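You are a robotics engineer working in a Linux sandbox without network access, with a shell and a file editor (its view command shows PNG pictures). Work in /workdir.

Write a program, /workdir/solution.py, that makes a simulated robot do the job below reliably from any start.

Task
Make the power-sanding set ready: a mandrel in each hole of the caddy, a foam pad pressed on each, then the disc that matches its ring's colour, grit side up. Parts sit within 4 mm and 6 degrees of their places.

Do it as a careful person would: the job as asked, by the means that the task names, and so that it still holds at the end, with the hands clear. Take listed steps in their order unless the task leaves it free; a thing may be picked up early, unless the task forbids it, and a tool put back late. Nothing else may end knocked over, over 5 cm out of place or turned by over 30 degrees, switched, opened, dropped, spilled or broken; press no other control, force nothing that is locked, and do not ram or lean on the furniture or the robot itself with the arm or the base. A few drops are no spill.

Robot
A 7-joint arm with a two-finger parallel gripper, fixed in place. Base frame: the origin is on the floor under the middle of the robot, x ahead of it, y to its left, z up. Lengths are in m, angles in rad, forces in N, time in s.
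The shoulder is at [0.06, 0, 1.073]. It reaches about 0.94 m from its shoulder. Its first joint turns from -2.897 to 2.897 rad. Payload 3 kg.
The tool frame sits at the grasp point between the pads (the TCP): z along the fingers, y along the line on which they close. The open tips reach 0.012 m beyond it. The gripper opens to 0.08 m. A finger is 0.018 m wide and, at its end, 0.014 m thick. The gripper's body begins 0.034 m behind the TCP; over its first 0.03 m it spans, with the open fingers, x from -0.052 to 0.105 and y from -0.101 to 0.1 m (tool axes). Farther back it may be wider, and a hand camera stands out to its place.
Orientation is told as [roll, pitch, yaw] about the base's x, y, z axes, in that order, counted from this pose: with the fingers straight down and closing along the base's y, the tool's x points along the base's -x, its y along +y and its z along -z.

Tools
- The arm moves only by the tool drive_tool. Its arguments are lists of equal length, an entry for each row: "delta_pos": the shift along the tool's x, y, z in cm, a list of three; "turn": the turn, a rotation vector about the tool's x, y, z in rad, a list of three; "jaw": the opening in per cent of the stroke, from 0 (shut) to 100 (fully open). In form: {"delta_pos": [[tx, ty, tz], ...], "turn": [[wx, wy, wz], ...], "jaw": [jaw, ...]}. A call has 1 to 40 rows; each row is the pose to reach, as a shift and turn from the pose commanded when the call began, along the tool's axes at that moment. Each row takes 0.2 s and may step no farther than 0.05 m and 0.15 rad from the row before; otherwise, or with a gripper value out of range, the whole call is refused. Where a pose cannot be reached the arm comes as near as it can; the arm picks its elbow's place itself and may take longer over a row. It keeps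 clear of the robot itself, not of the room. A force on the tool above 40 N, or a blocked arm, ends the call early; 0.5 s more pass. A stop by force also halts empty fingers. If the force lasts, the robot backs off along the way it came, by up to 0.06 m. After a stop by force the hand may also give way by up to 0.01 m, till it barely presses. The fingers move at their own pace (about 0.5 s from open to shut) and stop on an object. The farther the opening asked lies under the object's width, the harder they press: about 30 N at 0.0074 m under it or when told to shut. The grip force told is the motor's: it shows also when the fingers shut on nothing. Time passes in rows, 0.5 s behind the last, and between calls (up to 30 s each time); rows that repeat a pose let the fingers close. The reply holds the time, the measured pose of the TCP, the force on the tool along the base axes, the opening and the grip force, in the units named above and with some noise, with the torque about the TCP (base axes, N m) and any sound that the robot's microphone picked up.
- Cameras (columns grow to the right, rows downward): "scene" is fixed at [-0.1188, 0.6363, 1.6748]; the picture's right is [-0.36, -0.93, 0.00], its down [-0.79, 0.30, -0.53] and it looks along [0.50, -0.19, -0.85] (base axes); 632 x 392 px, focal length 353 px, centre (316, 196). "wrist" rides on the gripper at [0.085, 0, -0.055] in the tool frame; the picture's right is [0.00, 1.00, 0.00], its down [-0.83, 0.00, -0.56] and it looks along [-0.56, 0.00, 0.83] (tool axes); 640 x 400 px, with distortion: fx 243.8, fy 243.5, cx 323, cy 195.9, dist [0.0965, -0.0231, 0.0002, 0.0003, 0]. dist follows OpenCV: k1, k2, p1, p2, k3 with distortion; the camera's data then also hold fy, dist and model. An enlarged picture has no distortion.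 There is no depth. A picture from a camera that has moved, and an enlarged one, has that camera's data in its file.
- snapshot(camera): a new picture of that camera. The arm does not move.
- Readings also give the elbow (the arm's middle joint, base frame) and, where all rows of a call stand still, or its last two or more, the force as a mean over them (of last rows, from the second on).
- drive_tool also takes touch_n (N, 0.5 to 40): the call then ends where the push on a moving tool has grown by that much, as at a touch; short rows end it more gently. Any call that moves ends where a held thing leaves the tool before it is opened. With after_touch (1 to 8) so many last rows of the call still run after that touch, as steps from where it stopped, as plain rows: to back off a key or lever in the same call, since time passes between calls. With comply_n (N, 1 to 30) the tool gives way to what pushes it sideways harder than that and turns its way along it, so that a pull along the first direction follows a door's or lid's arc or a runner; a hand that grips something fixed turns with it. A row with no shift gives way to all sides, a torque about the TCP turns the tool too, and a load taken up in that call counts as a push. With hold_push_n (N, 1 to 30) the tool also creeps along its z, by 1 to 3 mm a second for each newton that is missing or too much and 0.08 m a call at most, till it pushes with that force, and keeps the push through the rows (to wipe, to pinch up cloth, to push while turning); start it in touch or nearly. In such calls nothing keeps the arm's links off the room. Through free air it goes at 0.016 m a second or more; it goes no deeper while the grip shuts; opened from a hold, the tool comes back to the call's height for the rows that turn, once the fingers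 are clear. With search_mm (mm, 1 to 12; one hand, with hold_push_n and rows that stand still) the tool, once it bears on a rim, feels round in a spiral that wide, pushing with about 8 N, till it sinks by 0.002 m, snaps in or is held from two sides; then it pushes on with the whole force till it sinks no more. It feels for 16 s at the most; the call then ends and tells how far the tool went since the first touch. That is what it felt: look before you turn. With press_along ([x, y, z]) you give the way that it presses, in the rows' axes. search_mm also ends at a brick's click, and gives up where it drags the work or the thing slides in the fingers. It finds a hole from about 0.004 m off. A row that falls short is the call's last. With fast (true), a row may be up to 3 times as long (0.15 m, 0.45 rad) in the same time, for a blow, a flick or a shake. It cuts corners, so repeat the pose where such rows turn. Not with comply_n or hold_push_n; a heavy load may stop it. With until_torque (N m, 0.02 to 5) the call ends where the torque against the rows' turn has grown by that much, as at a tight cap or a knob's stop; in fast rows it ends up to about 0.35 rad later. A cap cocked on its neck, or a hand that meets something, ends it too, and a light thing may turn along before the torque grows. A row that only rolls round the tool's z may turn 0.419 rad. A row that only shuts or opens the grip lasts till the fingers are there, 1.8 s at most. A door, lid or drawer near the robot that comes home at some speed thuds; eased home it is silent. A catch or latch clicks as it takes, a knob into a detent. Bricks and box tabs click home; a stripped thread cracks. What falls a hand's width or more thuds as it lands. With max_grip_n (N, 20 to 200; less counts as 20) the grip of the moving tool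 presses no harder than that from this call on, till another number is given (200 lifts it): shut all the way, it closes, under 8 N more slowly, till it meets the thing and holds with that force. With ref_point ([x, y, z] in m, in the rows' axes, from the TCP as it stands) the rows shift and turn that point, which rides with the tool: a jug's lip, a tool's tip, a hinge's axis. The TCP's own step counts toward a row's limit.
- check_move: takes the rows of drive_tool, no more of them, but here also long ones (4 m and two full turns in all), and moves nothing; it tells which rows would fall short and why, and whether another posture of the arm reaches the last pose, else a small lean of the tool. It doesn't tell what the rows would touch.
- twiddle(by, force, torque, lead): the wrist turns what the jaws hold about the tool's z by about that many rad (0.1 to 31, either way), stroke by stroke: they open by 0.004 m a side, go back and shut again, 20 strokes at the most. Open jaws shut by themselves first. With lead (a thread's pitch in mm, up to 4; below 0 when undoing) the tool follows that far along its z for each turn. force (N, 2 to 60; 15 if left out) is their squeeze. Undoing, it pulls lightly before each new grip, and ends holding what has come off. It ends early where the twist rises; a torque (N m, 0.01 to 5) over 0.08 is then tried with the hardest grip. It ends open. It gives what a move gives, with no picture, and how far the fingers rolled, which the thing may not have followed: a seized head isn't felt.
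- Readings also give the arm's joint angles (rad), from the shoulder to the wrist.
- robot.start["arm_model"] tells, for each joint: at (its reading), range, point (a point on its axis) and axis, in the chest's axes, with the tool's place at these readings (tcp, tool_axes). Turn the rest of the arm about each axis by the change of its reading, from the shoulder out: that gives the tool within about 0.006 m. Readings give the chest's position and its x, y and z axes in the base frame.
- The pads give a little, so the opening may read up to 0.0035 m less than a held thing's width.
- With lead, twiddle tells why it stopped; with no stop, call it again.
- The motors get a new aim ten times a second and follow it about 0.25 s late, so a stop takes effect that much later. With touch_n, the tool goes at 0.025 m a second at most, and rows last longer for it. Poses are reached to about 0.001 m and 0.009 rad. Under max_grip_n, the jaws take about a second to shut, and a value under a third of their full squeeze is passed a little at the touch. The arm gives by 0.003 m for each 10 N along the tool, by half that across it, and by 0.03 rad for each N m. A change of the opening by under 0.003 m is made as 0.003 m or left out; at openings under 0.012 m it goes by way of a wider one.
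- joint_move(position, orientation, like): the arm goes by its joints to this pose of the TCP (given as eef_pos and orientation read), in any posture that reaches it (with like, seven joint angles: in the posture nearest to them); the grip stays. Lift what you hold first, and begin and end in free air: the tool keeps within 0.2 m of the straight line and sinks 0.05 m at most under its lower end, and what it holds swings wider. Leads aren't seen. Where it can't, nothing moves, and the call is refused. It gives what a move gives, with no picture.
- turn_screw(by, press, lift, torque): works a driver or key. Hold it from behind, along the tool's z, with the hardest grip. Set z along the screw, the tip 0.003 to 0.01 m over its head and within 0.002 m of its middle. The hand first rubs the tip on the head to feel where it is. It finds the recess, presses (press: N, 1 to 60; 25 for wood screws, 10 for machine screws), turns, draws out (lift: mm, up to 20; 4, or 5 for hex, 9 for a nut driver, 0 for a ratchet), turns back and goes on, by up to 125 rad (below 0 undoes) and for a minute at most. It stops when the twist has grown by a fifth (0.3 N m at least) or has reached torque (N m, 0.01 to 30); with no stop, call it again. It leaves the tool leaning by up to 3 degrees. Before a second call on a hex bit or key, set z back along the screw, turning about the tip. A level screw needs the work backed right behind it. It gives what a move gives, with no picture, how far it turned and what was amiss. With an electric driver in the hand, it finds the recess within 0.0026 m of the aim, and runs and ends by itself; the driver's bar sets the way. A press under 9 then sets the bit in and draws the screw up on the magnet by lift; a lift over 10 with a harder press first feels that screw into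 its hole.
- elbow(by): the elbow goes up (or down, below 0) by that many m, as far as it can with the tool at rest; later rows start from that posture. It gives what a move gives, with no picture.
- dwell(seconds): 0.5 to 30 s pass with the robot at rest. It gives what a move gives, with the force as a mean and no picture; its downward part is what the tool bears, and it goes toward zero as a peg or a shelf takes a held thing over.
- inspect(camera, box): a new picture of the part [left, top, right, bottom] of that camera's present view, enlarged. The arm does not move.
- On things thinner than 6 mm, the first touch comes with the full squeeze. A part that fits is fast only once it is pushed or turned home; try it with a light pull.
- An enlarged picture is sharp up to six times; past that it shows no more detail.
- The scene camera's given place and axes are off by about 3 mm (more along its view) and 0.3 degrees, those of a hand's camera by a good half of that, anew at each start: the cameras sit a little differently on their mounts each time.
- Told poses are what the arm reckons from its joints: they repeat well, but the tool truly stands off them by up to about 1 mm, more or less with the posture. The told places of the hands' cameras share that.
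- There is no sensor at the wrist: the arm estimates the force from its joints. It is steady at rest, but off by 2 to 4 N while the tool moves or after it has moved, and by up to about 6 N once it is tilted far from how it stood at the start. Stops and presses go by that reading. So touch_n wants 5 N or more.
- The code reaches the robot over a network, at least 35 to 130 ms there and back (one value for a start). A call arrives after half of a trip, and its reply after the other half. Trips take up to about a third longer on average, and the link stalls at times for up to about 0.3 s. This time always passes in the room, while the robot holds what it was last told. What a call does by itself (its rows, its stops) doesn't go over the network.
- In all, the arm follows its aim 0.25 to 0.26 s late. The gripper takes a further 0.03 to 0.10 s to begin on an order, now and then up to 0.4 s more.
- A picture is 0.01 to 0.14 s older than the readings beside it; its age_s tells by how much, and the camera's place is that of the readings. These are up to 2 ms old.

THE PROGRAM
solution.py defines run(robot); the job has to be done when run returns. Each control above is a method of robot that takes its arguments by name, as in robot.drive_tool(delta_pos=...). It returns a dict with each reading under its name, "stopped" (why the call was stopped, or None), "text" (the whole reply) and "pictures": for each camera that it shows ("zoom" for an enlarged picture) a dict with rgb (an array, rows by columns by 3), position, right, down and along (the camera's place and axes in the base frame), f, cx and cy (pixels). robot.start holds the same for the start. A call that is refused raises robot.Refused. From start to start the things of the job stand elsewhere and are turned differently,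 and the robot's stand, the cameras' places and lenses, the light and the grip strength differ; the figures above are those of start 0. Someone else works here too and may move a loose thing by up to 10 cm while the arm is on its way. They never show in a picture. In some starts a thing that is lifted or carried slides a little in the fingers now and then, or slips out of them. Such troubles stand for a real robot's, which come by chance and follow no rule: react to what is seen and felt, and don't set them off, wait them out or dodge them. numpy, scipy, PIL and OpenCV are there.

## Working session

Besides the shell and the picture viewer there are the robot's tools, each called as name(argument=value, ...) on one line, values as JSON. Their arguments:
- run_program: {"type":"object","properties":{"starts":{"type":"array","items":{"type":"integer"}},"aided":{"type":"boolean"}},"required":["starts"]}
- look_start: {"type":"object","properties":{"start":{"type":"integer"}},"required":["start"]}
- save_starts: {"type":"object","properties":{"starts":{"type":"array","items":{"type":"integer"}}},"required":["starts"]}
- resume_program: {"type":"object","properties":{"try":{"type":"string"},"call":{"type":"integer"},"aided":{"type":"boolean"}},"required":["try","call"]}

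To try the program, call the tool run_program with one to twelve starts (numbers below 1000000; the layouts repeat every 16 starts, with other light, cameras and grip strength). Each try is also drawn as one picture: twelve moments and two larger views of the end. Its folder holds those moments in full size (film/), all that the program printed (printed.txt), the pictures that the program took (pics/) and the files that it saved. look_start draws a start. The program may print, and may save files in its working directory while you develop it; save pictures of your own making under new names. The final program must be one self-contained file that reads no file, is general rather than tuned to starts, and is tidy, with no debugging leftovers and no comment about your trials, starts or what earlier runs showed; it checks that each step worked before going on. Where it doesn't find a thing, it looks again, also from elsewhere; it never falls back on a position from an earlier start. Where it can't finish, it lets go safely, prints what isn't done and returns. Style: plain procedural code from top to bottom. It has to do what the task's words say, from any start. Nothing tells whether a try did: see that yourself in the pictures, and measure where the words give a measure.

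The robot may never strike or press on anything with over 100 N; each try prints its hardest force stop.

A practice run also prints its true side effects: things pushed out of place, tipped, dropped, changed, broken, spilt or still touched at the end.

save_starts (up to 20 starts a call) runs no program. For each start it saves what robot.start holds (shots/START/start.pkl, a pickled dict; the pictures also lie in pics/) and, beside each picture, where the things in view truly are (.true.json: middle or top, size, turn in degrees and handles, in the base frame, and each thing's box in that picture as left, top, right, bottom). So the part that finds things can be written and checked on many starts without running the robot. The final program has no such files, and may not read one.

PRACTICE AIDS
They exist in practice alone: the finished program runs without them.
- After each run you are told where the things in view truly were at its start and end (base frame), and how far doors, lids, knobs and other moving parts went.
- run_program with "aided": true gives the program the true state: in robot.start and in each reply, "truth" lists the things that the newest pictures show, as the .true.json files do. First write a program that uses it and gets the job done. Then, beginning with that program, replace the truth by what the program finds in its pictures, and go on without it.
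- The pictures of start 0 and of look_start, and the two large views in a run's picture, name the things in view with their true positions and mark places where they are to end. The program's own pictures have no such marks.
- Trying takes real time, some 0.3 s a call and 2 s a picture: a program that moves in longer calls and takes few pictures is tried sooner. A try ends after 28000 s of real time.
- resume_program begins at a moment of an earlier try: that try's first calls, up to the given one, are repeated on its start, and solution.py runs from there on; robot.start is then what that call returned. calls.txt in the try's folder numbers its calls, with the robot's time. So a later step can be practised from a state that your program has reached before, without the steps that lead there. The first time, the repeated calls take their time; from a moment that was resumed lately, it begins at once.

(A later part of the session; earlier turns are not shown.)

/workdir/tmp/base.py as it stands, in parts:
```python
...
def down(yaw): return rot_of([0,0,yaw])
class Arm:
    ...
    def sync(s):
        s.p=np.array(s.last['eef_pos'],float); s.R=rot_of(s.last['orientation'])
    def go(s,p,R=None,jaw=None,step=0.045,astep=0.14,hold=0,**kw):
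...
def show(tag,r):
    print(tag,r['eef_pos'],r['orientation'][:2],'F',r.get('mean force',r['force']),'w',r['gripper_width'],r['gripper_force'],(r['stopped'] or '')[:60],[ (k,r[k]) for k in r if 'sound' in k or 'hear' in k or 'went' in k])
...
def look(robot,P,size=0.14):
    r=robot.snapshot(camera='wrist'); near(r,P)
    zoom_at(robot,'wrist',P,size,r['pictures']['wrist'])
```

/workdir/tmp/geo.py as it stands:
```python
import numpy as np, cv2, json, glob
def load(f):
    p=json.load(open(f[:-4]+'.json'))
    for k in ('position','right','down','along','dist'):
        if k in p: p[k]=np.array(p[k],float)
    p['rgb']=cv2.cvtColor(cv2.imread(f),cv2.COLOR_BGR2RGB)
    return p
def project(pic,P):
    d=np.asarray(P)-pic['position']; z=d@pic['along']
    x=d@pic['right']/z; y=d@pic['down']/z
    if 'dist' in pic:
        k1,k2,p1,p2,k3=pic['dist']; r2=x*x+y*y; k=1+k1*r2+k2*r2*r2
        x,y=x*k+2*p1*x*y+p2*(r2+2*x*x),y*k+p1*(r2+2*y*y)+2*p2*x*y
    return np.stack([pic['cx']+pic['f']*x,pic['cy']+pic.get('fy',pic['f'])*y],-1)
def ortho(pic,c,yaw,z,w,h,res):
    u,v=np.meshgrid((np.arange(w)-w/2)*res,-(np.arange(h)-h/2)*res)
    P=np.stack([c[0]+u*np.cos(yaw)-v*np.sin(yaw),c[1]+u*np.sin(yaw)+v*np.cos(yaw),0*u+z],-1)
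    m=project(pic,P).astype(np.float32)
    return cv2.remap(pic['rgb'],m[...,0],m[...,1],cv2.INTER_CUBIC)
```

View /workdir/tmp/a.png

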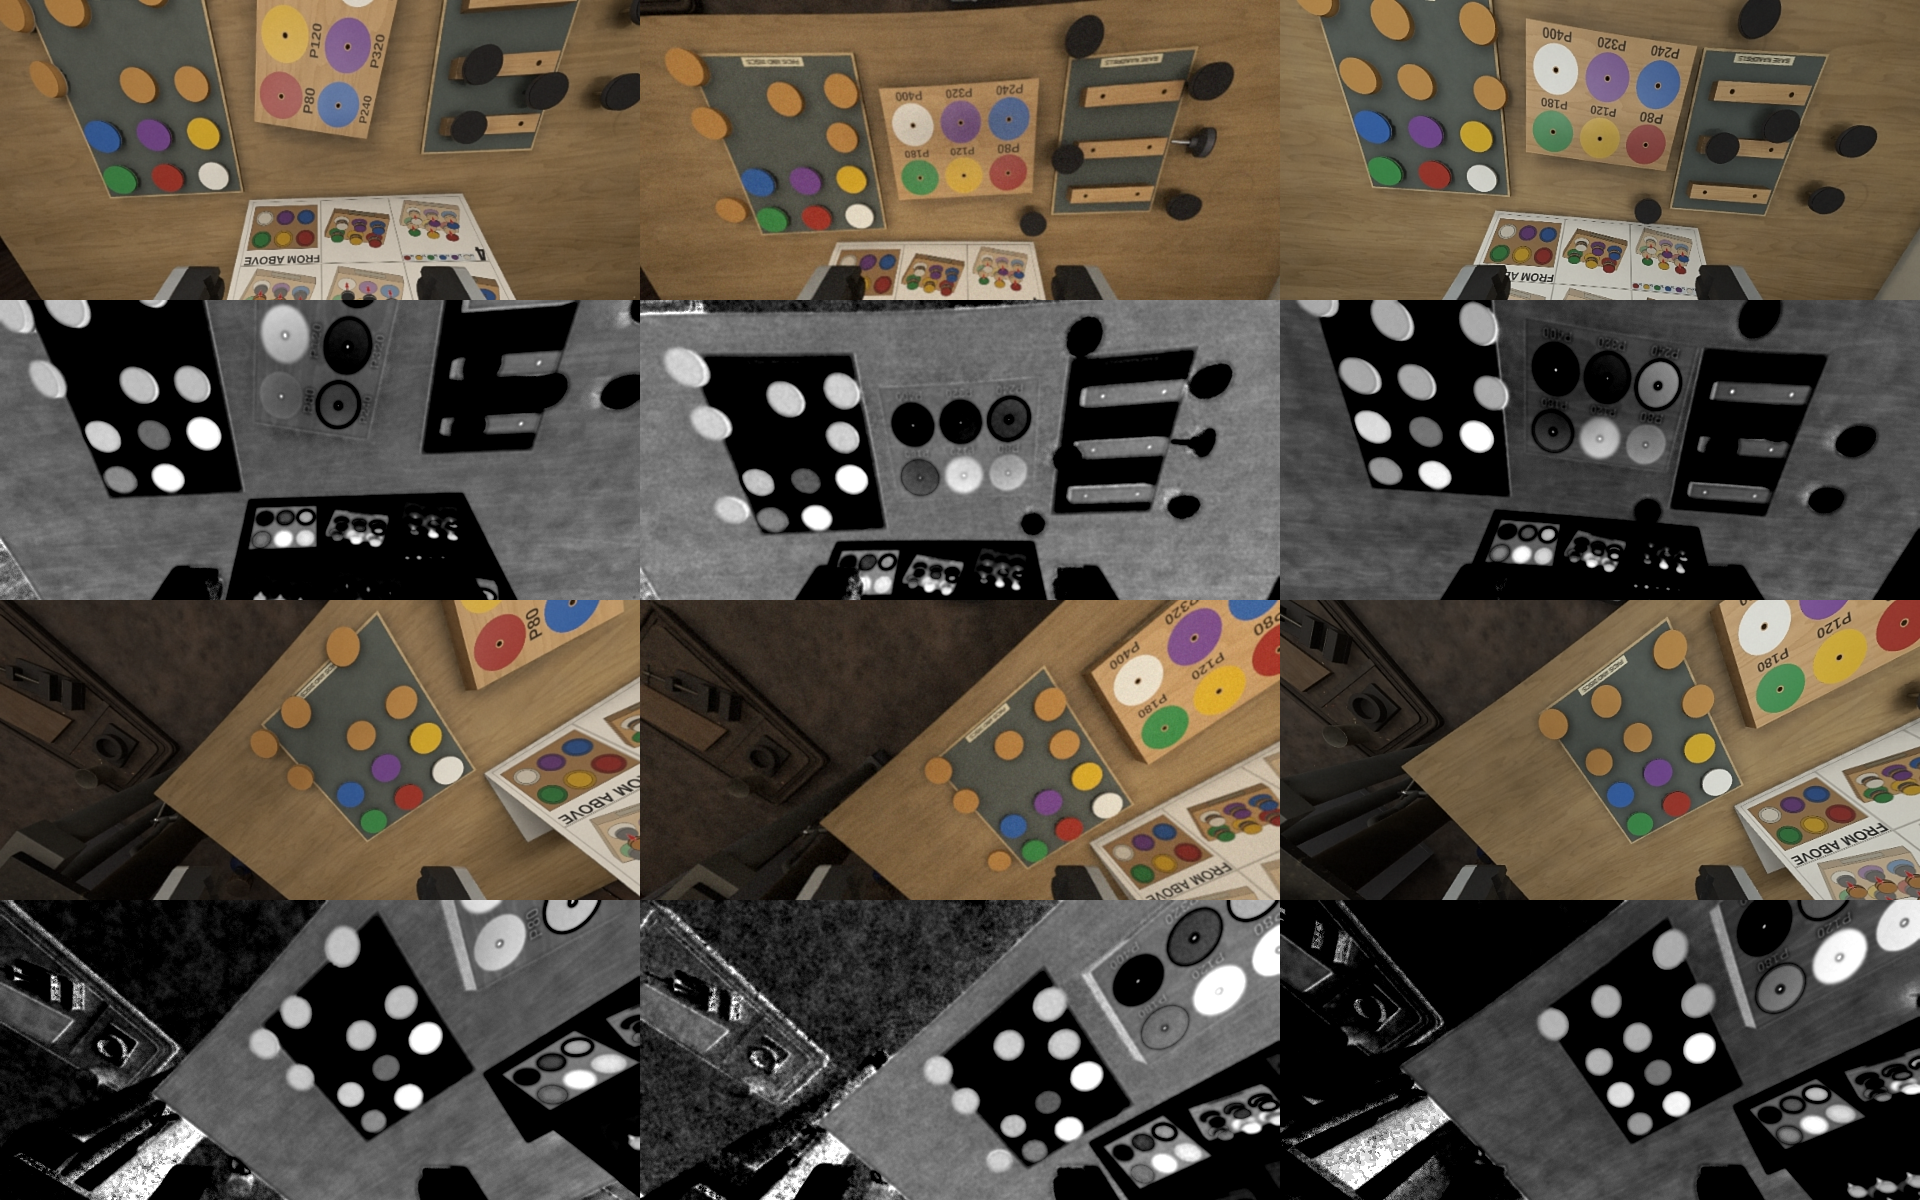

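```bash
cd /workdir; cat tmp/base.py > solution.py; cat >> solution.py <<'E'
def run(robot):
    a=Arm(robot)
    Z=np.array([0,0,1.])
    c=np.array([0.469,0.531,0.776]); y=np.radians(-45); ex=np.array([np.cos(y),np.sin(y),0]); ey=np.cross(Z,ex)
    H=c-0.08*ex-0.038*ey
    R=down(np.radians(45))
    m=np.array([0.258,0.49,0.787])
    for k in range(3):
        a.go(m+0.07*Z,R,jaw=85)
        a.go(m+0.001*Z,step=0.02,hold=5)
        r=robot.snapshot(camera='scene')
        t=min([t['centre'] for t in r['truth'] if 'sanding mandrel' in t['name']],key=lambda q:np.linalg.norm(q-m))
        if np.linalg.norm((t-m)[:2])<0.003: break
        a.go(m+0.07*Z); m[:2]=t[:2]
    show('close',a.go(a.p,jaw=30,hold=3))
    a.go(m+0.09*Z); a.go(H+0.075*Z)
    out=[]
    for e in (ex,ey):
      for d in (0,-0.5,-1,-1.5,-2,0.5,1,1.5,2):
        P=H+e*d*1e-3
        r0=a.go(P+0.052*Z,hold=2)
        r=a.go(P+0.044*Z,step=0.004,hold=2)
        o=np.array(r0['eef_pos'])-H; o2=np.array(r['eef_pos'])-H
        print('%.1f: at %.1f %.1f -> %.1f %.1f z %.1f F %.1f'%(d,o@ex*1e3,o@ey*1e3,o2@ex*1e3,o2@ey*1e3,o2[2]*1e3,r['mean force'][2]-r0['mean force'][2]))
        a.go(P+0.052*Z)
    look(robot,H+0.01*Z)
    a.go(H+0.003*ex+0.049*Z,hold=2)
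    r=a.go(a.p,hold=4,hold_push_n=8,search_mm=5); show('search',r); print(r['text'].split('chest axes')[1]); a.sync(); look(robot,H+0.01*Z)
    a.go(H+0.024*Z,touch_n=6)
    a.go(a.p,jaw=80,hold=2); a.go(H+0.05*Z); a.go(a.p,jaw=0,hold=3)
    show('touch',a.go(H+0.02*Z,touch_n=6))
    for i in range(3): show('press',a.go(a.p-0.004*Z,hold=2))
    a.go(H+0.09*Z); look(robot,H+0.02*Z)
    r=a.go([0.5,0.9,0.9]); print(r['text'].split('chest axes')[1], r['stopped'], r['eef_pos'])
    r=robot.check_move(delta_pos=[[0,0,0],[-10,0,0]],turn=[[0,0,0]]*2,jaw=[0,0]); print(r)
E
```

```text
(no output)
```

run_program(starts=[0], aided=true)

```text
start 0: the program ran to its end; ended at 93 s after 79 calls; force stops 0; side effects: none; picture: runs/010_start0/film.png
truly, at the start (base frame, m): mandrel caddy middle [0.469, 0.531, 0.758], turned -45.0 degrees; sanding mandrel middle [0.177, 0.798, 0.763], turned 35.0 degrees; foam pad middle [0.464, 0.302, 0.751], turned -124.0 degrees; abrasive disc middle [0.755, 0.391, 0.76], turned -45.0 degrees; sanding mandrel middle [0.307, 0.62, 0.772], turned -126.0 degrees; foam pad middle [0.594, 0.229, 0.755], turned -45.0 degrees; abrasive disc middle [0.643, 0.395, 0.76], turned -45.0 degrees; sanding mandrel middle [0.1, 0.711, 0.763], turned -108.0 degrees; foam pad middle [0.652, 0.171, 0.755], turned -45.0 degrees; abrasive disc middle [0.813, 0.333, 0.76], turned -45.0 degrees; sanding mandrel middle [0.258, 0.49, 0.763], turned -148.0 degrees; foam pad middle [0.534, 0.266, 0.755], turned 130.0 degrees; abrasive disc middle [0.759, 0.279, 0.76], turned -45.0 degrees; sanding mandrel middle [0.269, 0.784, 0.772], turned -50.0 degrees; foam pad middle [0.648, 0.283, 0.755], turned -45.0 degrees; abrasive disc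 middle [0.701, 0.337, 0.76], turned -45.0 degrees
truly, at the end (base frame, m): mandrel caddy middle [0.469, 0.531, 0.758], turned -45.0 degrees; sanding mandrel middle [0.177, 0.798, 0.763], turned 35.0 degrees; foam pad middle [0.464, 0.302, 0.751], turned -124.0 degrees; abrasive disc middle [0.755, 0.391, 0.76], turned -45.0 degrees; sanding mandrel middle [0.307, 0.62, 0.772], turned -126.0 degrees; abrasive disc middle [0.643, 0.395, 0.76], turned -45.0 degrees; sanding mandrel middle [0.1, 0.711, 0.763], turned -108.0 degrees; abrasive disc middle [0.813, 0.333, 0.76], turned -45.0 degrees; sanding mandrel middle [0.385, 0.56, 0.776], turned -146.0 degrees; abrasive disc middle [0.759, 0.279, 0.76], turned -45.0 degrees; sanding mandrel middle [0.269, 0.784, 0.772], turned -50.0 degrees; abrasive disc middle [0.701, 0.337, 0.76], turned -45.0 degrees; sanding mandrel middle [0.396, 0.824, 0.763], turned -150.0 degrees; foam pad middle [0.723, 0.135, 0.746], turned -178.0 degrees; abrasive disc middle [0.697, 0.449, 0.76], turned -45.0 degrees; bare mandrels board middle [0.273, 0.702, 0.756], turned -45.0 degrees
r posture reaches the last pose from here)', 'would fall short': 'row 2 (row 2: the arm is stretched; short by 0.1 m and 0.0 rad; no clear posture reaches the last pose from here)', 'truth': [{'name': 'mandrel caddy', 'centre': [0.469, 0.531, 0.758], 'size': [0.25, 0.19, 0.036], 'yaw': -45.0, 'tilt': 0, 'foot_top_z': [0.74, 0.776]}, {'name': 'sanding mandrel', 'centre': [0.177, 0.798, 0.763], 'size': [0.05, 0.05, 0.047], 'yaw': 35.0, 'tilt': 0, 'foot_top_z': [0.74, 0.787]}, {'name': 'foam pad', 'centre': [0.464, 0.302, 0.751], 'size': [0.05, 0.05, 0.012], 'yaw': -124.0, 'tilt': 12, 'foot_top_z': [0.739, 0.763]}, {'name': 'abrasive disc', 'centre': [0.755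, 0.391, 0.76], 'size': [0.052, 0.052, 0.005], 'yaw': -45.0, 'tilt': 0, 'foot_top_z': [0.758, 0.763]}, {'name': 'sanding mandrel', 'centre': [0.307, 0.62, 0.772], 'size': [0.05, 0.05, 0.047], 'yaw': -126.0, 'tilt': 0, 'foot_top_z': [0.749, 0.796]}, {'name': 'foam pad', 'centre': [0.594, 0.229, 0.755], 'size': [0.05, 0.05, 0.012], 'yaw': -45.0, 'tilt': 0, 'foot_top_z': [0.749, 0.761]}, {'name': 'abrasive disc', 'centre': [0.643, 0.395, 0.76], 'size': [0.052, 0.052, 0.005], 'yaw': -45.0, 'tilt': 0, 'foot_top_z': [0.758, 0.763]}, {'name': 'sanding mandrel', 'centre': [0.1, 0.711, 0.763], 'size': [0.05, 0.05, 0.047], 'yaw': -108.0, 'tilt': 0, 'foot_top_z': [0.74, 0.787]}, {'name': 'foam pad', 'centre': [0.652, 0.171, 0.755], 'size': [0.05, 0.05, 0.012], 'yaw': -45.0, 'tilt': 0, 'foot_top_z': [0.749, 0.761]}, {'name': 'abrasive disc', 'centre': [0.813, 0.333, 0.76], 'size': [0.052, 0.052, 0.005], 'yaw': -45.0, 'tilt': 0, 'foot_top_z': [0.758, 0.763]}, {'name': 'sanding mandrel', 'centre': [0.385, 0.56, 0.776], 'size': [0.05, 0.05, 0.047], 'yaw': -146.0, 'tilt': 0, 'foot_top_z': [0.752, 0.799]}, {'name': 'foam pad', 'centre': [0.534, 0.266, 0.755], 'size': [0.05, 0.05, 0.012], 'yaw': 130.0, 'tilt': 0, 'foot_top_z': [0.749, 0.761]}, {'name': 'abrasive disc', 'centre': [0.759, 0.279, 0.76], 'size': [0.052, 0.052, 0.005], 'yaw': -45.0, 'tilt': 0, 'foot_top_z': [0.758, 0.763]}, {'name': 'sanding mandrel', 'centre': [0.269, 0.784, 0.772], 'size': [0.05, 0.05, 0.047], 'yaw': -50.0, 'tilt': 0, 'foot_top_z': [0.749, 0.796]}, {'name': 'foam pad', 'centre': [0.648, 0.283, 0.755], 'size': [0.05, 0.05, 0.012], 'yaw': -45.0, 'tilt': 0, 'foot_top_z': [0.749, 0.761]}, {'name': 'abrasive disc', 'centre': [0.701, 0.337, 0.76], 'size': [0.052, 0.052, 0.005], 'yaw': -45.0, 'tilt': 0, 'foot_top_z':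 [0.758, 0.763]}], 'pictures': {}}
```

```bash
cd /workdir; cut -c1-420 runs/010*/printed.txt
```

```text
close [0.258, 0.4895, 0.7883] [0.0, -0.002] F [0.1, -0.86, 2.27] w 0.0335 28.0  []
0.0: at -0.3 -0.1 -> 0.2 0.1 z 43.3 F 3.4
-0.5: at -0.3 0.0 -> 0.1 0.2 z 43.9 F 0.1
-1.0: at -0.5 0.0 -> -0.3 0.1 z 43.9 F 0.3
-1.5: at -1.9 -0.5 -> -1.0 0.2 z 44.3 F 3.1
-2.0: at -2.1 0.2 -> -1.8 0.7 z 46.6 F 5.4
0.5: at 0.2 0.2 -> 0.3 0.0 z 43.7 F 1.5
1.0: at 0.5 0.1 -> 1.2 -0.1 z 43.7 F 0.1
1.5: at 1.6 0.3 -> 1.4 0.2 z 43.6 F 2.9
2.0: at 1.7 -0.4 -> 1.2 -0.0 z 44.3 F 0.1
0.0: at -0.5 0.1 -> -0.1 0.2 z 43.5 F 0.4
-0.5: at -0.3 0.2 -> 0.2 -0.1 z 43.8 F 0.7
-1.0: at -0.2 -0.0 -> -0.0 -0.7 z 43.9 F 0.4
-1.5: at -0.1 -0.8 -> 0.3 -1.0 z 43.6 F 0.4
-2.0: at -0.5 -2.0 -> 0.0 -1.1 z 44.4 F 1.1
0.5: at -0.0 0.4 -> -0.0 1.1 z 48.2 F 10.1
1.0: at -0.3 1.2 -> -0.3 1.3 z 47.6 F 8.2
1.5: at -0.3 1.7 -> -0.3 2.1 z 47.8 F 7.8
2.0: at -0.3 2.1 -> -0.4 2.1 z 44.5 F 4.3
     sanding mandrel [0.386, 0.561, 0.802] 3 [0.777, 0.827]
search [0.3868, 0.5605, 0.8021] [0.016, -0.002] F [-1.76, 0.74, 3.57] w 0.0331 27.2 stopped in row 5: it sank and bears again, or is held from t [('the tool went since the first touch', [-0.0009, 0.0001, -0.0214])]
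: [[1.0, 0.0, 0.0], [0.0, 1.0, 0.0], [0.0, 0.0, 1.0]]
stopped in row 5: it sank and bears again, or is held from two sides; the commanded pose is now the measured one
     sanding mandrel [0.386, 0.56, 0.776] 2 [0.751, 0.8]
touch [0.386, 0.5609, 0.8112] [0.016, -0.002] F [0.1, -0.9, -0.3] w 0.0 21.5 stopped in row 1: the force on the tool changed by as much a []
press [0.3866, 0.5603, 0.8089] [0.012, -0.002] F [0.41, -2.94, 3.22] w 0.0 21.8  []
press [0.3864, 0.5604, 0.8068] [0.01, -0.002] F [0.53, -4.71, 6.47] w 0.0 21.7  []
press [0.3863, 0.5605, 0.8056] [0.01, -0.002] F [-0.58, -6.89, 11.69] w 0.0 21.6  []
     sanding mandrel [0.385, 0.56, 0.775] 0 [0.752, 0.799]
: [[1.0, 0.0001, 0.0], [-0.0001, 1.0, 0.0], [0.0, 0.0, 1.0]] None [0.4368, 0.7142, 0.8808]
{'stopped': None, 'text': 'would fall short: row 2 (row 2: the arm is stretched; short by 0.1 m and 0.0 rad; no clear posture reaches the last pose from here)', 'would fall short': 'row 2 (row 2: the arm is stretched; short by 0.1 m and 0.0 rad; no clear posture reaches the last pose from here)', 'truth': [{'name': 'mandrel caddy', 'centre': [0.469, 0.531, 0.758], 'size': [0.25, 0.19, 0.036], 'yaw': -45.0, 'tilt': 0,
```

```bash
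cd /workdir
mkdir -p src; cat > src/a_head.py <<'E'
"""Makes the power-sanding set ready: six mandrels, then six foam pads, then six discs.

Every part is found in the pictures, measured by fitting its rims to the edges in a close look,
measured again in the hand, and checked once more where it was put.
"""
from types import SimpleNamespace as Record

import cv2
import numpy as np
from scipy.optimize import linear_sum_assignment
from scipy.spatial.transform import Rotation

UP = np.array([0.0, 0.0, 1.0])

# The parts: radius and depth under the top face of each circle of their outline.
PROFILE = {
    "mandrel": [(0.025, 0.0), (0.025, 0.009), (0.008, 0.015), (0.008, 0.023)],
    "pad": [(0.025, 0.0), (0.025, 0.012)],
    "disc": [(0.026, 0.0), (0.026, 0.005)],
}
MANDREL_LENGTH = 0.047
SHANK_RADIUS = 0.003
HUES = {"red": 3, "yellow": 46, "green": 135, "blue": 215, "purple": 275}
COLOURS = [*HUES, "white"]

# The caddy, about the middle of its six holes, and the things around it.
HOLES = np.array([[x, y, 0.0] for y in (0.046, -0.046) for x in (-0.08, 0.0, 0.08)])
RING_RADIUS = 0.034
CADDY_HALF = (0.125, 0.095)
CADDY_SHIFT = 0.008
CADDY_HEIGHT = 0.036
TRAY_HEIGHT = 0.009
RACK_HEIGHT = 0.033
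CARD_WIDTH, CARD_HEIGHT, CARD_LEAN = 0.42, 0.27, 0.125


E
cat > src/b_see.py <<'E'
# ---------------------------------------------------------------- geometry

def unit(v):
    return v / np.linalg.norm(v, axis=-1, keepdims=True)


def turn(rotvec):
    return Rotation.from_rotvec(rotvec).as_matrix()


def heading(angle):
    return np.array([np.cos(angle), np.sin(angle), 0.0])


def angle_between(a, b):
    return float(np.arccos(np.clip(a @ b, -1, 1)))


def swing(axis):
    """The rotation vector of the shortest turn that takes the vertical to this axis."""
    side = np.cross(UP, axis)
    size = np.linalg.norm(side)
    return angle_between(UP, axis) * (side / size if size > 1e-9 else heading(0))


def spokes(axis, count):
    """Unit vectors evenly around an axis."""
    angles = (np.arange(count) + 0.5) * 2 * np.pi / count
    return np.stack([np.cos(angles), np.sin(angles), 0 * angles], 1) @ turn(swing(axis)).T


def box_corners(low, high):
    return np.array([[x, y, z] for x in (low[0], high[0]) for y in (low[1], high[1]) for z in (low[2], high[2])])


def part_points(kind, top, axis, count=24):
    """Points over the surface of a part."""
    around = spokes(axis, count)
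    circles = PROFILE[kind] + [(0.017, 0.0), (0.008, 0.0)]
    if kind == "mandrel":
        circles = circles + [(SHANK_RADIUS, depth) for depth in np.linspace(0.029, MANDREL_LENGTH, 4)]
    return np.vstack([top - depth * axis + radius * around for radius, depth in circles])


# ---------------------------------------------------------------- pictures

def make_view(picture, gain=1.0, mount=np.zeros(6)):
    """A picture with its colours balanced and its camera's place corrected."""
    axes = np.array([picture["right"], picture["down"], picture["along"]], float)
    rgb = cv2.GaussianBlur(picture["rgb"].astype(np.float32), (0, 0), 0.9) * np.float32(gain) / 255
    mix = np.float32([[1 / 3, 1 / 3, 1 / 3], [1.3, -1.3, 0], [0.6, 0.6, -1.2]])
    return Record(eye=np.array(picture["position"]) + mount[:3] @ axes, axes=turn(mount[3:]) @ axes,
                  focal=np.array([picture["f"], picture.get("fy", picture["f"])]),
                  centre=np.array([picture["cx"], picture["cy"]]) - 0.5,
                  dist=picture.get("dist", np.zeros(5)), rgb=rgb, tones=rgb @ mix.T,
                  clear=np.ones(rgb.shape[:2], np.uint8))


def project(view, points):
    """Pixel positions of points; those behind the camera land far outside the picture."""
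    local = (points - view.eye) @ view.axes.T
    flat = local[..., :2] / np.maximum(local[..., 2:], 0.005)
    r2 = np.minimum((flat ** 2).sum(-1, keepdims=True), 3.0)
    k1, k2, _, _, k3 = view.dist
    return view.centre + view.focal * flat * (1 + r2 * (k1 + r2 * (k2 + r2 * k3)))


def sample(image, pixels):
    """The image's values at a 2-d array of pixel positions, zero outside it."""
    return cv2.remap(image, np.float32(pixels), None, cv2.INTER_LINEAR)


def is_clear(view, pixels):
    height, width = view.clear.shape
    inside = ((pixels > 2) & (pixels < [width - 3, height - 3])).all(-1)
    return inside & (sample(view.clear, pixels.reshape(-1, *pixels.shape[-2:])).reshape(inside.shape) > 0)


def hide(view, points):
    """Marks the outline of these points as showing nothing of interest."""
    pixels = np.clip(project(view, points), -5000, 5000)
    cv2.fillConvexPoly(view.clear, cv2.convexHull(np.int32(pixels.round())), 0)


def level_grid(centre, half, step):
    """A square of points on the level plane through centre, indexed by [y, x]."""
    span = np.arange(-half, half + step / 2, step)
    x, y = np.meshgrid(span, span)
    return np.stack([x, y, 0 * x], -1) + centre


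def from_above(view, grid):
    """The picture laid on a level grid: its colours and where it shows anything."""
    pixels = project(view, grid)
    return sample(view.rgb, pixels), is_clear(view, pixels)


def at_height(view, point, height):
    """Where the line of sight to a point meets a level plane."""
    return view.eye + (point - view.eye) * (height - view.eye[2]) / (point[2] - view.eye[2])


def disk(radius):
    return cv2.getStructuringElement(cv2.MORPH_ELLIPSE, (2 * int(radius) + 1,) * 2)


def tidy(mask, operation, radius):
    return cv2.morphologyEx(np.uint8(mask), operation, disk(radius)) > 0


def hue_gap(hue, other):
    return np.abs((hue - other + 180) % 360 - 180)


def median_colour(view, points):
    """Hue, saturation and value that the picture shows at these points."""
    pixels = project(view, points)[None]
    rgb = np.median(sample(view.rgb, pixels)[0], axis=0)
    return cv2.cvtColor(np.float32([[rgb]]), cv2.COLOR_RGB2HSV)[0, 0]


# ---------------------------------------------------------------- fitting models to edges

def nearest_edges(view, pixels, normals, reach):
    """For each pixel, the distance along its normal to the best edge within reach, and its contrast."""
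    steps = np.arange(-int(reach) - 3, int(reach) + 4)
    across = normals[:, ::-1] * [1, -1]
    lines = pixels[:, None] + steps[None, :, None] * normals[:, None]
    profile = sum(sample(view.tones, lines + side * across[:, None]) for side in (-1.5, 0, 1.5)) / 3
    slope = np.linalg.norm(profile[:, 2:] - profile[:, :-2], axis=2)
    before, here, after = slope[:, :-2], slope[:, 1:-1], slope[:, 2:]
    contrast = here / (profile[:, 2:-2, 0] + 0.08) * ((here >= before) & (here > after))
    contrast *= is_clear(view, lines[:, 2:-2])
    steps = steps[2:-2]
    best = np.argmax(contrast / (contrast + 0.2) * np.exp(-0.7 * (steps / reach) ** 2), axis=1)
    rows = np.arange(len(best))
    bend = np.minimum(before - 2 * here + after, -1e-9)[rows, best]
    return steps[best] + np.clip(0.5 * (before - after)[rows, best] / bend, -1, 1), contrast[rows, best]


def fit_edges(views, model, start, spread, reaches):
    """Moves a model's parameters until its edges lie on those of the pictures.

    model(parameters, view) gives points on its edges, their directions and their weights (0 if hidden).
    spread is how far each parameter is expected from start; reaches are the search widths in metres.
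    Returns the parameters and the share of the edges that was found.
    """
    values, spread = np.array(start, float), np.array(spread, float)
    share = 0.0
    for reach in reaches:
        slopes, gaps, trust, scales, found, total = [], [], [], [], 0.0, 0.0
        for view in views:
            points, directions, weights = model(values, view)
            pixels = project(view, points)
            use = (weights > 0) & is_clear(view, pixels[None])[0]
            if use.sum() < 8:
                continue
            pixels = pixels[use]
            normals = unit(project(view, (points + 1e-4 * directions)[use]) - pixels)[:, ::-1] * [1, -1]
            size = view.focal[0] / max(np.median((points[use] - view.eye) @ view.axes[2]), 0.02)
            width = max(reach * size, 2.0)
            gap, contrast = nearest_edges(view, pixels, normals, width)
            shifted = [project(view, model(values + step, view)[0][use]) for step in np.diag(spread * 1e-3)]
            slopes.append(np.stack([((s - pixels) * normals).sum(1) * 1e3 for s in shifted], 1))
            sure = np.clip((contrast - 0.02) / 0.04, 0, 1)
            gaps.append(gap)
            trust.append(weights[use] * sure)
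            scales.append(np.full(len(gap), 0.2 + width / 5))
            found += (weights[use] * sure * np.clip(2 - np.abs(gap) / max(0.8, 0.0002 * size), 0, 1)).sum()
            total += weights[use].sum()
        if not slopes:
            return values, 0.0
        slopes, gaps, trust, scales = map(np.concatenate, (slopes, gaps, trust, scales))
        share = found / max(total, 30)
        step = np.zeros(len(values))
        for looseness in (3, 1.5, 1, 1):
            weights = trust / (1 + ((gaps - slopes @ step) / (scales * looseness)) ** 2) ** 2 / (2 * scales) ** 2
            step = np.linalg.solve(slopes.T @ (weights[:, None] * slopes) + np.eye(len(values)),
                                   slopes.T @ (weights * gaps) - (values - start) / spread)
        values = values + step * spread
    return values, share


def part_edges(kind, top, axis, around, eye):
    """A part's circular edges as seen from eye: its outline counts fully, edges within it less."""
    profile = np.array([(0.0, 0.0), *PROFILE[kind], (0.0, PROFILE[kind][-1][1])])
    along = np.cross(axis, around)
    points, weights = [], []
    for index in {1, 2, len(profile) - 2}:
        rim = top - profile[index, 1] * axis + profile[index, 0] * around
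        sight = eye - rim
        outward, upward = (sight * around).sum(1), sight @ axis
        facing = sum(np.int32(down * outward + out * upward > 0) for out, down in np.diff(profile[index - 1:index + 2], axis=0))
        weight = np.choose(facing, [0.0, 1.0, 0.3])
        if index > 2:
            crossing = rim + sight * ((profile[index, 1] - profile[2, 1]) / np.maximum(upward, 1e-6))[:, None]
            beside = np.linalg.norm(np.cross(crossing - top, axis), axis=1) > profile[2, 0] + 0.001
            weight = weight * beside * 0.4
        points.append(rim)
        weights.append(weight)
    return np.vstack(points), np.vstack([along] * len(points)), np.concatenate(weights)


def fit_part(views, kind, top, axis, reach=0.006, spread=(0.01, 0.01, 0.1), squeeze=None):
    """Fits a part's pose. spread: sideways, in height and in tilt. squeeze: direction and width of a grip."""
    frame = turn(swing(axis))
    around = spokes(axis, 72)
    middle = PROFILE[kind][1][1] / 2

    def pose(values):
        tilt = turn(frame[:, :2] @ values[3:5])
        return values[:3] + middle * (tilt @ axis), tilt

    def model(values, view):
        place, tilt = pose(values)
        stretch = np.eye(3)
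        if squeeze:
            stretch = stretch + np.outer(squeeze[0], squeeze[0]) * (values[5] / PROFILE[kind][0][0] / 2 - 1)
        eye = place + np.linalg.solve(stretch, view.eye - place)
        points, directions, weights = part_edges(kind, place, tilt @ axis, around @ tilt.T, eye)
        return place + (points - place) @ stretch, directions @ stretch, weights

    start = [*(top - middle * axis), 0, 0] + ([squeeze[1]] if squeeze else [])
    spreads = [spread[0], spread[0], spread[1], spread[2], spread[2]] + ([0.0005] if squeeze else [])
    reaches = [*np.geomspace(reach, 0.0006, 6), 0.0005, 0.0005]
    values, share = fit_edges(views, model, start, spreads, reaches)
    place, tilt = pose(values)
    return Record(kind=kind, top=place, axis=tilt @ axis, share=share, values=values)


def hole_places(pose):
    """The holes of a caddy whose pose is x, y, z and yaw."""
    return HOLES @ turn(pose[3] * UP).T + pose[:3]


def ring_edges(middles):
    around = spokes(UP, 48)
    points = np.vstack([middle + RING_RADIUS * around for middle in middles])
    return points, np.vstack([np.cross(UP, around)] * len(middles)), np.ones(len(points))


def fit_caddy(views, pose, reach=0.012, height_spread=0.02):
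    return fit_edges(views, lambda values, view: ring_edges(hole_places(values)), pose,
                     [0.02, 0.02, height_spread, 0.1], np.geomspace(reach, 0.0006, 8))


def fit_mount(views, pose):
    """Finds the caddy's pose together with how the hand's camera sits on its mount."""
    def model(values, view):
        points, directions, weights = ring_edges(hole_places(values))
        local = ((points - view.eye) @ view.axes.T - values[4:7]) @ turn(values[7:]).T
        return view.eye + local @ view.axes, directions, weights

    values, share = fit_edges(views, model, [*pose, *np.zeros(6)], [0.02] * 3 + [0.1] + [0.002] * 3 + [0.003] * 3,
                              np.geomspace(0.008, 0.0005, 9))
    return values[:4], values[4:], share


def search_caddy(view, centre, half, heights):
    """Looks for the pattern of six rings on level planes. Returns the best pose and its share of edges."""
    step = 0.003
    offsets = level_grid(np.zeros(3), RING_RADIUS + 3 * step, step)
    ring = np.exp(-0.5 * ((np.linalg.norm(offsets, axis=2) - RING_RADIUS) / (0.7 * step)) ** 2)
    double = 2 * np.arctan2(offsets[..., 1], offsets[..., 0])
    yaws = np.radians(np.arange(0, 180, 2))
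    patterns = np.array([hole_places(np.array([0, 0, 0, yaw])) for yaw in yaws])
    guesses = []
    for height in heights:
        grid = level_grid(np.array([*centre[:2], height]), half, step)
        tones = sample(view.tones, project(view, grid))
        gx, gy = cv2.Sobel(tones, -1, 1, 0) / 8, cv2.Sobel(tones, -1, 0, 1) / 8
        power = (gx ** 2 + gy ** 2).sum(2) + (0.04 * (tones[..., 0] + 0.1)) ** 2
        response = (cv2.filter2D((gx ** 2 - gy ** 2).sum(2) / power, -1, ring * np.cos(double))
                    + cv2.filter2D(2 * (gx * gy).sum(2) / power, -1, ring * np.sin(double))) / np.float32(ring.sum())
        near = cv2.dilate(response, disk(1))
        peaks = np.flatnonzero(response == cv2.dilate(response, disk(8)))
        peaks = grid.reshape(-1, 3)[peaks[np.argsort(-response.flat[peaks])[:8]]]
        middles = (peaks[:, None, None] - patterns[None]).reshape(-1, 3)
        turns = np.broadcast_to(np.arange(len(yaws))[None, :, None], (len(peaks), len(yaws), 6)).ravel()
        scores = sample(near, (middles[:, None] + patterns[turns] - grid[0, 0])[..., :2] / step).mean(1)
        best = np.argmax(scores)
        guesses.append((scores[best], [*middles[best], yaws[turns[best]]]))
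    fits = [fit_caddy([view], pose, 0.008) for _, pose in sorted(guesses, reverse=True)[:3]]
    return max(fits, key=lambda fit: fit[1])


E
cat > tmp/lib.py <<'E'
import sys,glob,json,pickle,time
exec(''.join(open(f).read() for f in sorted(glob.glob('/workdir/src/[a-y]_*.py'))))
from geo import load
def truths():
    for f in sorted(glob.glob('/workdir/runs/00[89]_*/truth.json'),key=lambda f:int(f.split('start')[1].split('/')[0])):
        yield f[:-10],json.load(open(f))['things']
def true_pose(T):
    c=[t for t in T if t['name']=='mandrel caddy'][0]; y=np.radians(c['yaw'])
    return np.array([*(np.array(c['centre'])+0.008*heading(y+np.pi/2)+[0,0,.018]),y])
np.set_printoptions(precision=2,suppress=True,linewidth=170)
E
cd tmp; cat > t1.py <<'E'
from lib import *
for i in range(16):
    s=pickle.load(open(f'../shots/{i}/start.pkl','rb')); T=json.load(open(f'../shots/{i}/pics/000_scene.true.json'))['things']
    t0=time.time(); out=[]
    for cam in ('scene','wrist'):
        v=make_view(s['pictures'][cam])
        pose,sh=search_caddy(v,np.array([0.45,0.1,0]),0.75,np.arange(0.66,0.92,0.03))
        e=pose-true_pose(T); e[3]=(e[3]+np.pi/2)%np.pi-np.pi/2
        out.append('%s %.2f'%(e*[1e3,1e3,1e3,57.3],sh))
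    print(i,*out,'%.1fs'%(time.time()-t0))
for d,T in truths():
    fs=sorted(glob.glob(d+'pics/*wrist.png'))[4:9]
    vs=[make_view(load(f)) for f in fs]
    pose,m,sh=fit_mount(vs,true_pose(T)+[.002,-.002,.002,0.01])
    print(d[-8:],(pose-true_pose(T))*[1e3,1e3,1e3,57.3],m*[1e3,1e3,1e3,57.3,57.3,57.3],'%.2f'%sh)
E
python3 t1.py
```

```text
0 [ 5.11  2.2  -5.88  0.37] 1.00 [ 4.41  0.44 -3.85  0.29] 0.98 1.5s
1 [  3.52   0.   -15.78  -0.36] 1.00 [ 2.45  1.85 -1.24  0.01] 1.00 1.6s
2 [ -6.17   6.28 -12.93  -0.03] 0.98 [ 3.38 -0.27 -0.2   0.2 ] 1.00 1.5s
3 [ 1.52  7.56 -9.15  0.55] 0.91 [ 1.28 -1.79 -1.88  0.57] 1.00 1.5s
4 [-1.25  8.74  3.9   0.08] 0.99 [3.49 1.15 0.98 0.02] 1.00 1.5s
5 [ 1.49 -2.11  1.4   0.12] 0.98 [267.19 -83.23 -33.67  11.42] 0.39 1.5s
6 [ -4.53   1.44 -12.65   0.34] 0.94 [ 371.66 -169.29  -73.9    -7.27] 0.39 1.5s
7 [ 2.48  7.33 -7.49  0.31] 1.00 [-0.25 -2.59 -2.47  0.32] 1.00 1.5s
8 [-4.07  0.88 -8.26  0.12] 1.00 [-0.9   0.75  1.01 -0.06] 1.00 1.5s
9 [-3.02  2.79  2.06  0.14] 1.00 [ 1.7  -1.91 -3.37  0.  ] 1.00 1.4s
10 [ -0.6    2.96 -14.65   0.42] 1.00 [ 255.04 -130.93  -76.77  -74.08] 0.33 1.4s
11 [  5.23  -0.71 -12.18  -0.66] 0.99 [ 310.72 -201.04  -61.54  -83.05] 0.36 1.4s
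12 [ 11.22  -3.66 -16.04  -0.21] 1.00 [ 324.18 -177.23  -52.34  -87.46] 0.45 1.5s
13 [  5.01  30.52 -10.64  -0.  ] 0.96 [ 1.17 -1.39 -2.47 -0.12] 1.00 1.5s
14 [3.97 6.88 1.7  0.25] 1.00 [ 1.07 -1.27 -0.16 -0.03] 0.85 1.5s
15 [-3.25  5.32  2.66 -0.39] 0.99 [-1.67  0.3   1.39 -0.57] 1.00 1.5s
_start0/ [-0.74 -0.55  0.15  0.19] [-0.23  0.52 -2.08  0.04  0.    0.  ] 1.00
_start1/ [ 0.32 -0.63 -0.25  0.1 ] [-1.94 -0.71 -0.33  0.05  0.01  0.06] 1.00
_start2/ [ 0.77 -0.34 -0.51  0.18] [ 0.2  -1.51 -1.61 -0.18 -0.1   0.04] 1.00
_start3/ [ 0.49  0.27 -0.71  0.54] [ 1.35 -0.05 -0.6  -0.12 -0.14 -0.1 ] 1.00
_start4/ [ 0.71 -0.33 -0.34  0.02] [-1.81 -2.17 -0.41 -0.08 -0.05  0.03] 1.00
_start5/ [ 0.69 -0.06 -1.    0.43] [ 0.94  0.49  1.64 -0.03 -0.05  0.  ] 1.00
_start6/ [-0.59  0.46 -1.12  0.66] [ 2.12 -0.43 -3.29  0.06  0.    0.06] 1.00
_start8/ [-0.42 -0.52 -0.94 -0.02] [-0.58 -0.42  1.88  0.02  0.06  0.08] 1.00
_start9/ [-0.88 -0.24 -1.22  0.06] [ 1.58 -0.87 -1.48 -0.04 -0.11  0.  ] 1.00
start10/ [ 0.71 -1.04 -1.14  0.56] [-0.58  1.2  -1.93  0.22 -0.12 -0.03] 1.00
start11/ [ 1.1  -0.41 -0.75 -0.42] [-0.62 -0.28 -1.24  0.02  0.06 -0.02] 1.00
start12/ [ 0.29  0.04 -0.44 -0.19] [ 0.06 -0.4  -2.34 -0.03  0.18  0.11] 1.00
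start13/ [ 1.   -0.32 -0.3  -0.09] [ 0.85  0.89 -1.13  0.01 -0.13 -0.04] 1.00
start14/ [ 0.03 -0.05  0.03  0.17] [ 1.64  0.01  0.09 -0.07  0.1   0.01] 1.00
start15/ [-0.59  0.18 -1.35 -0.5 ] [-0.89 -0.89  4.11  0.03  0.    0.09] 1.00
```

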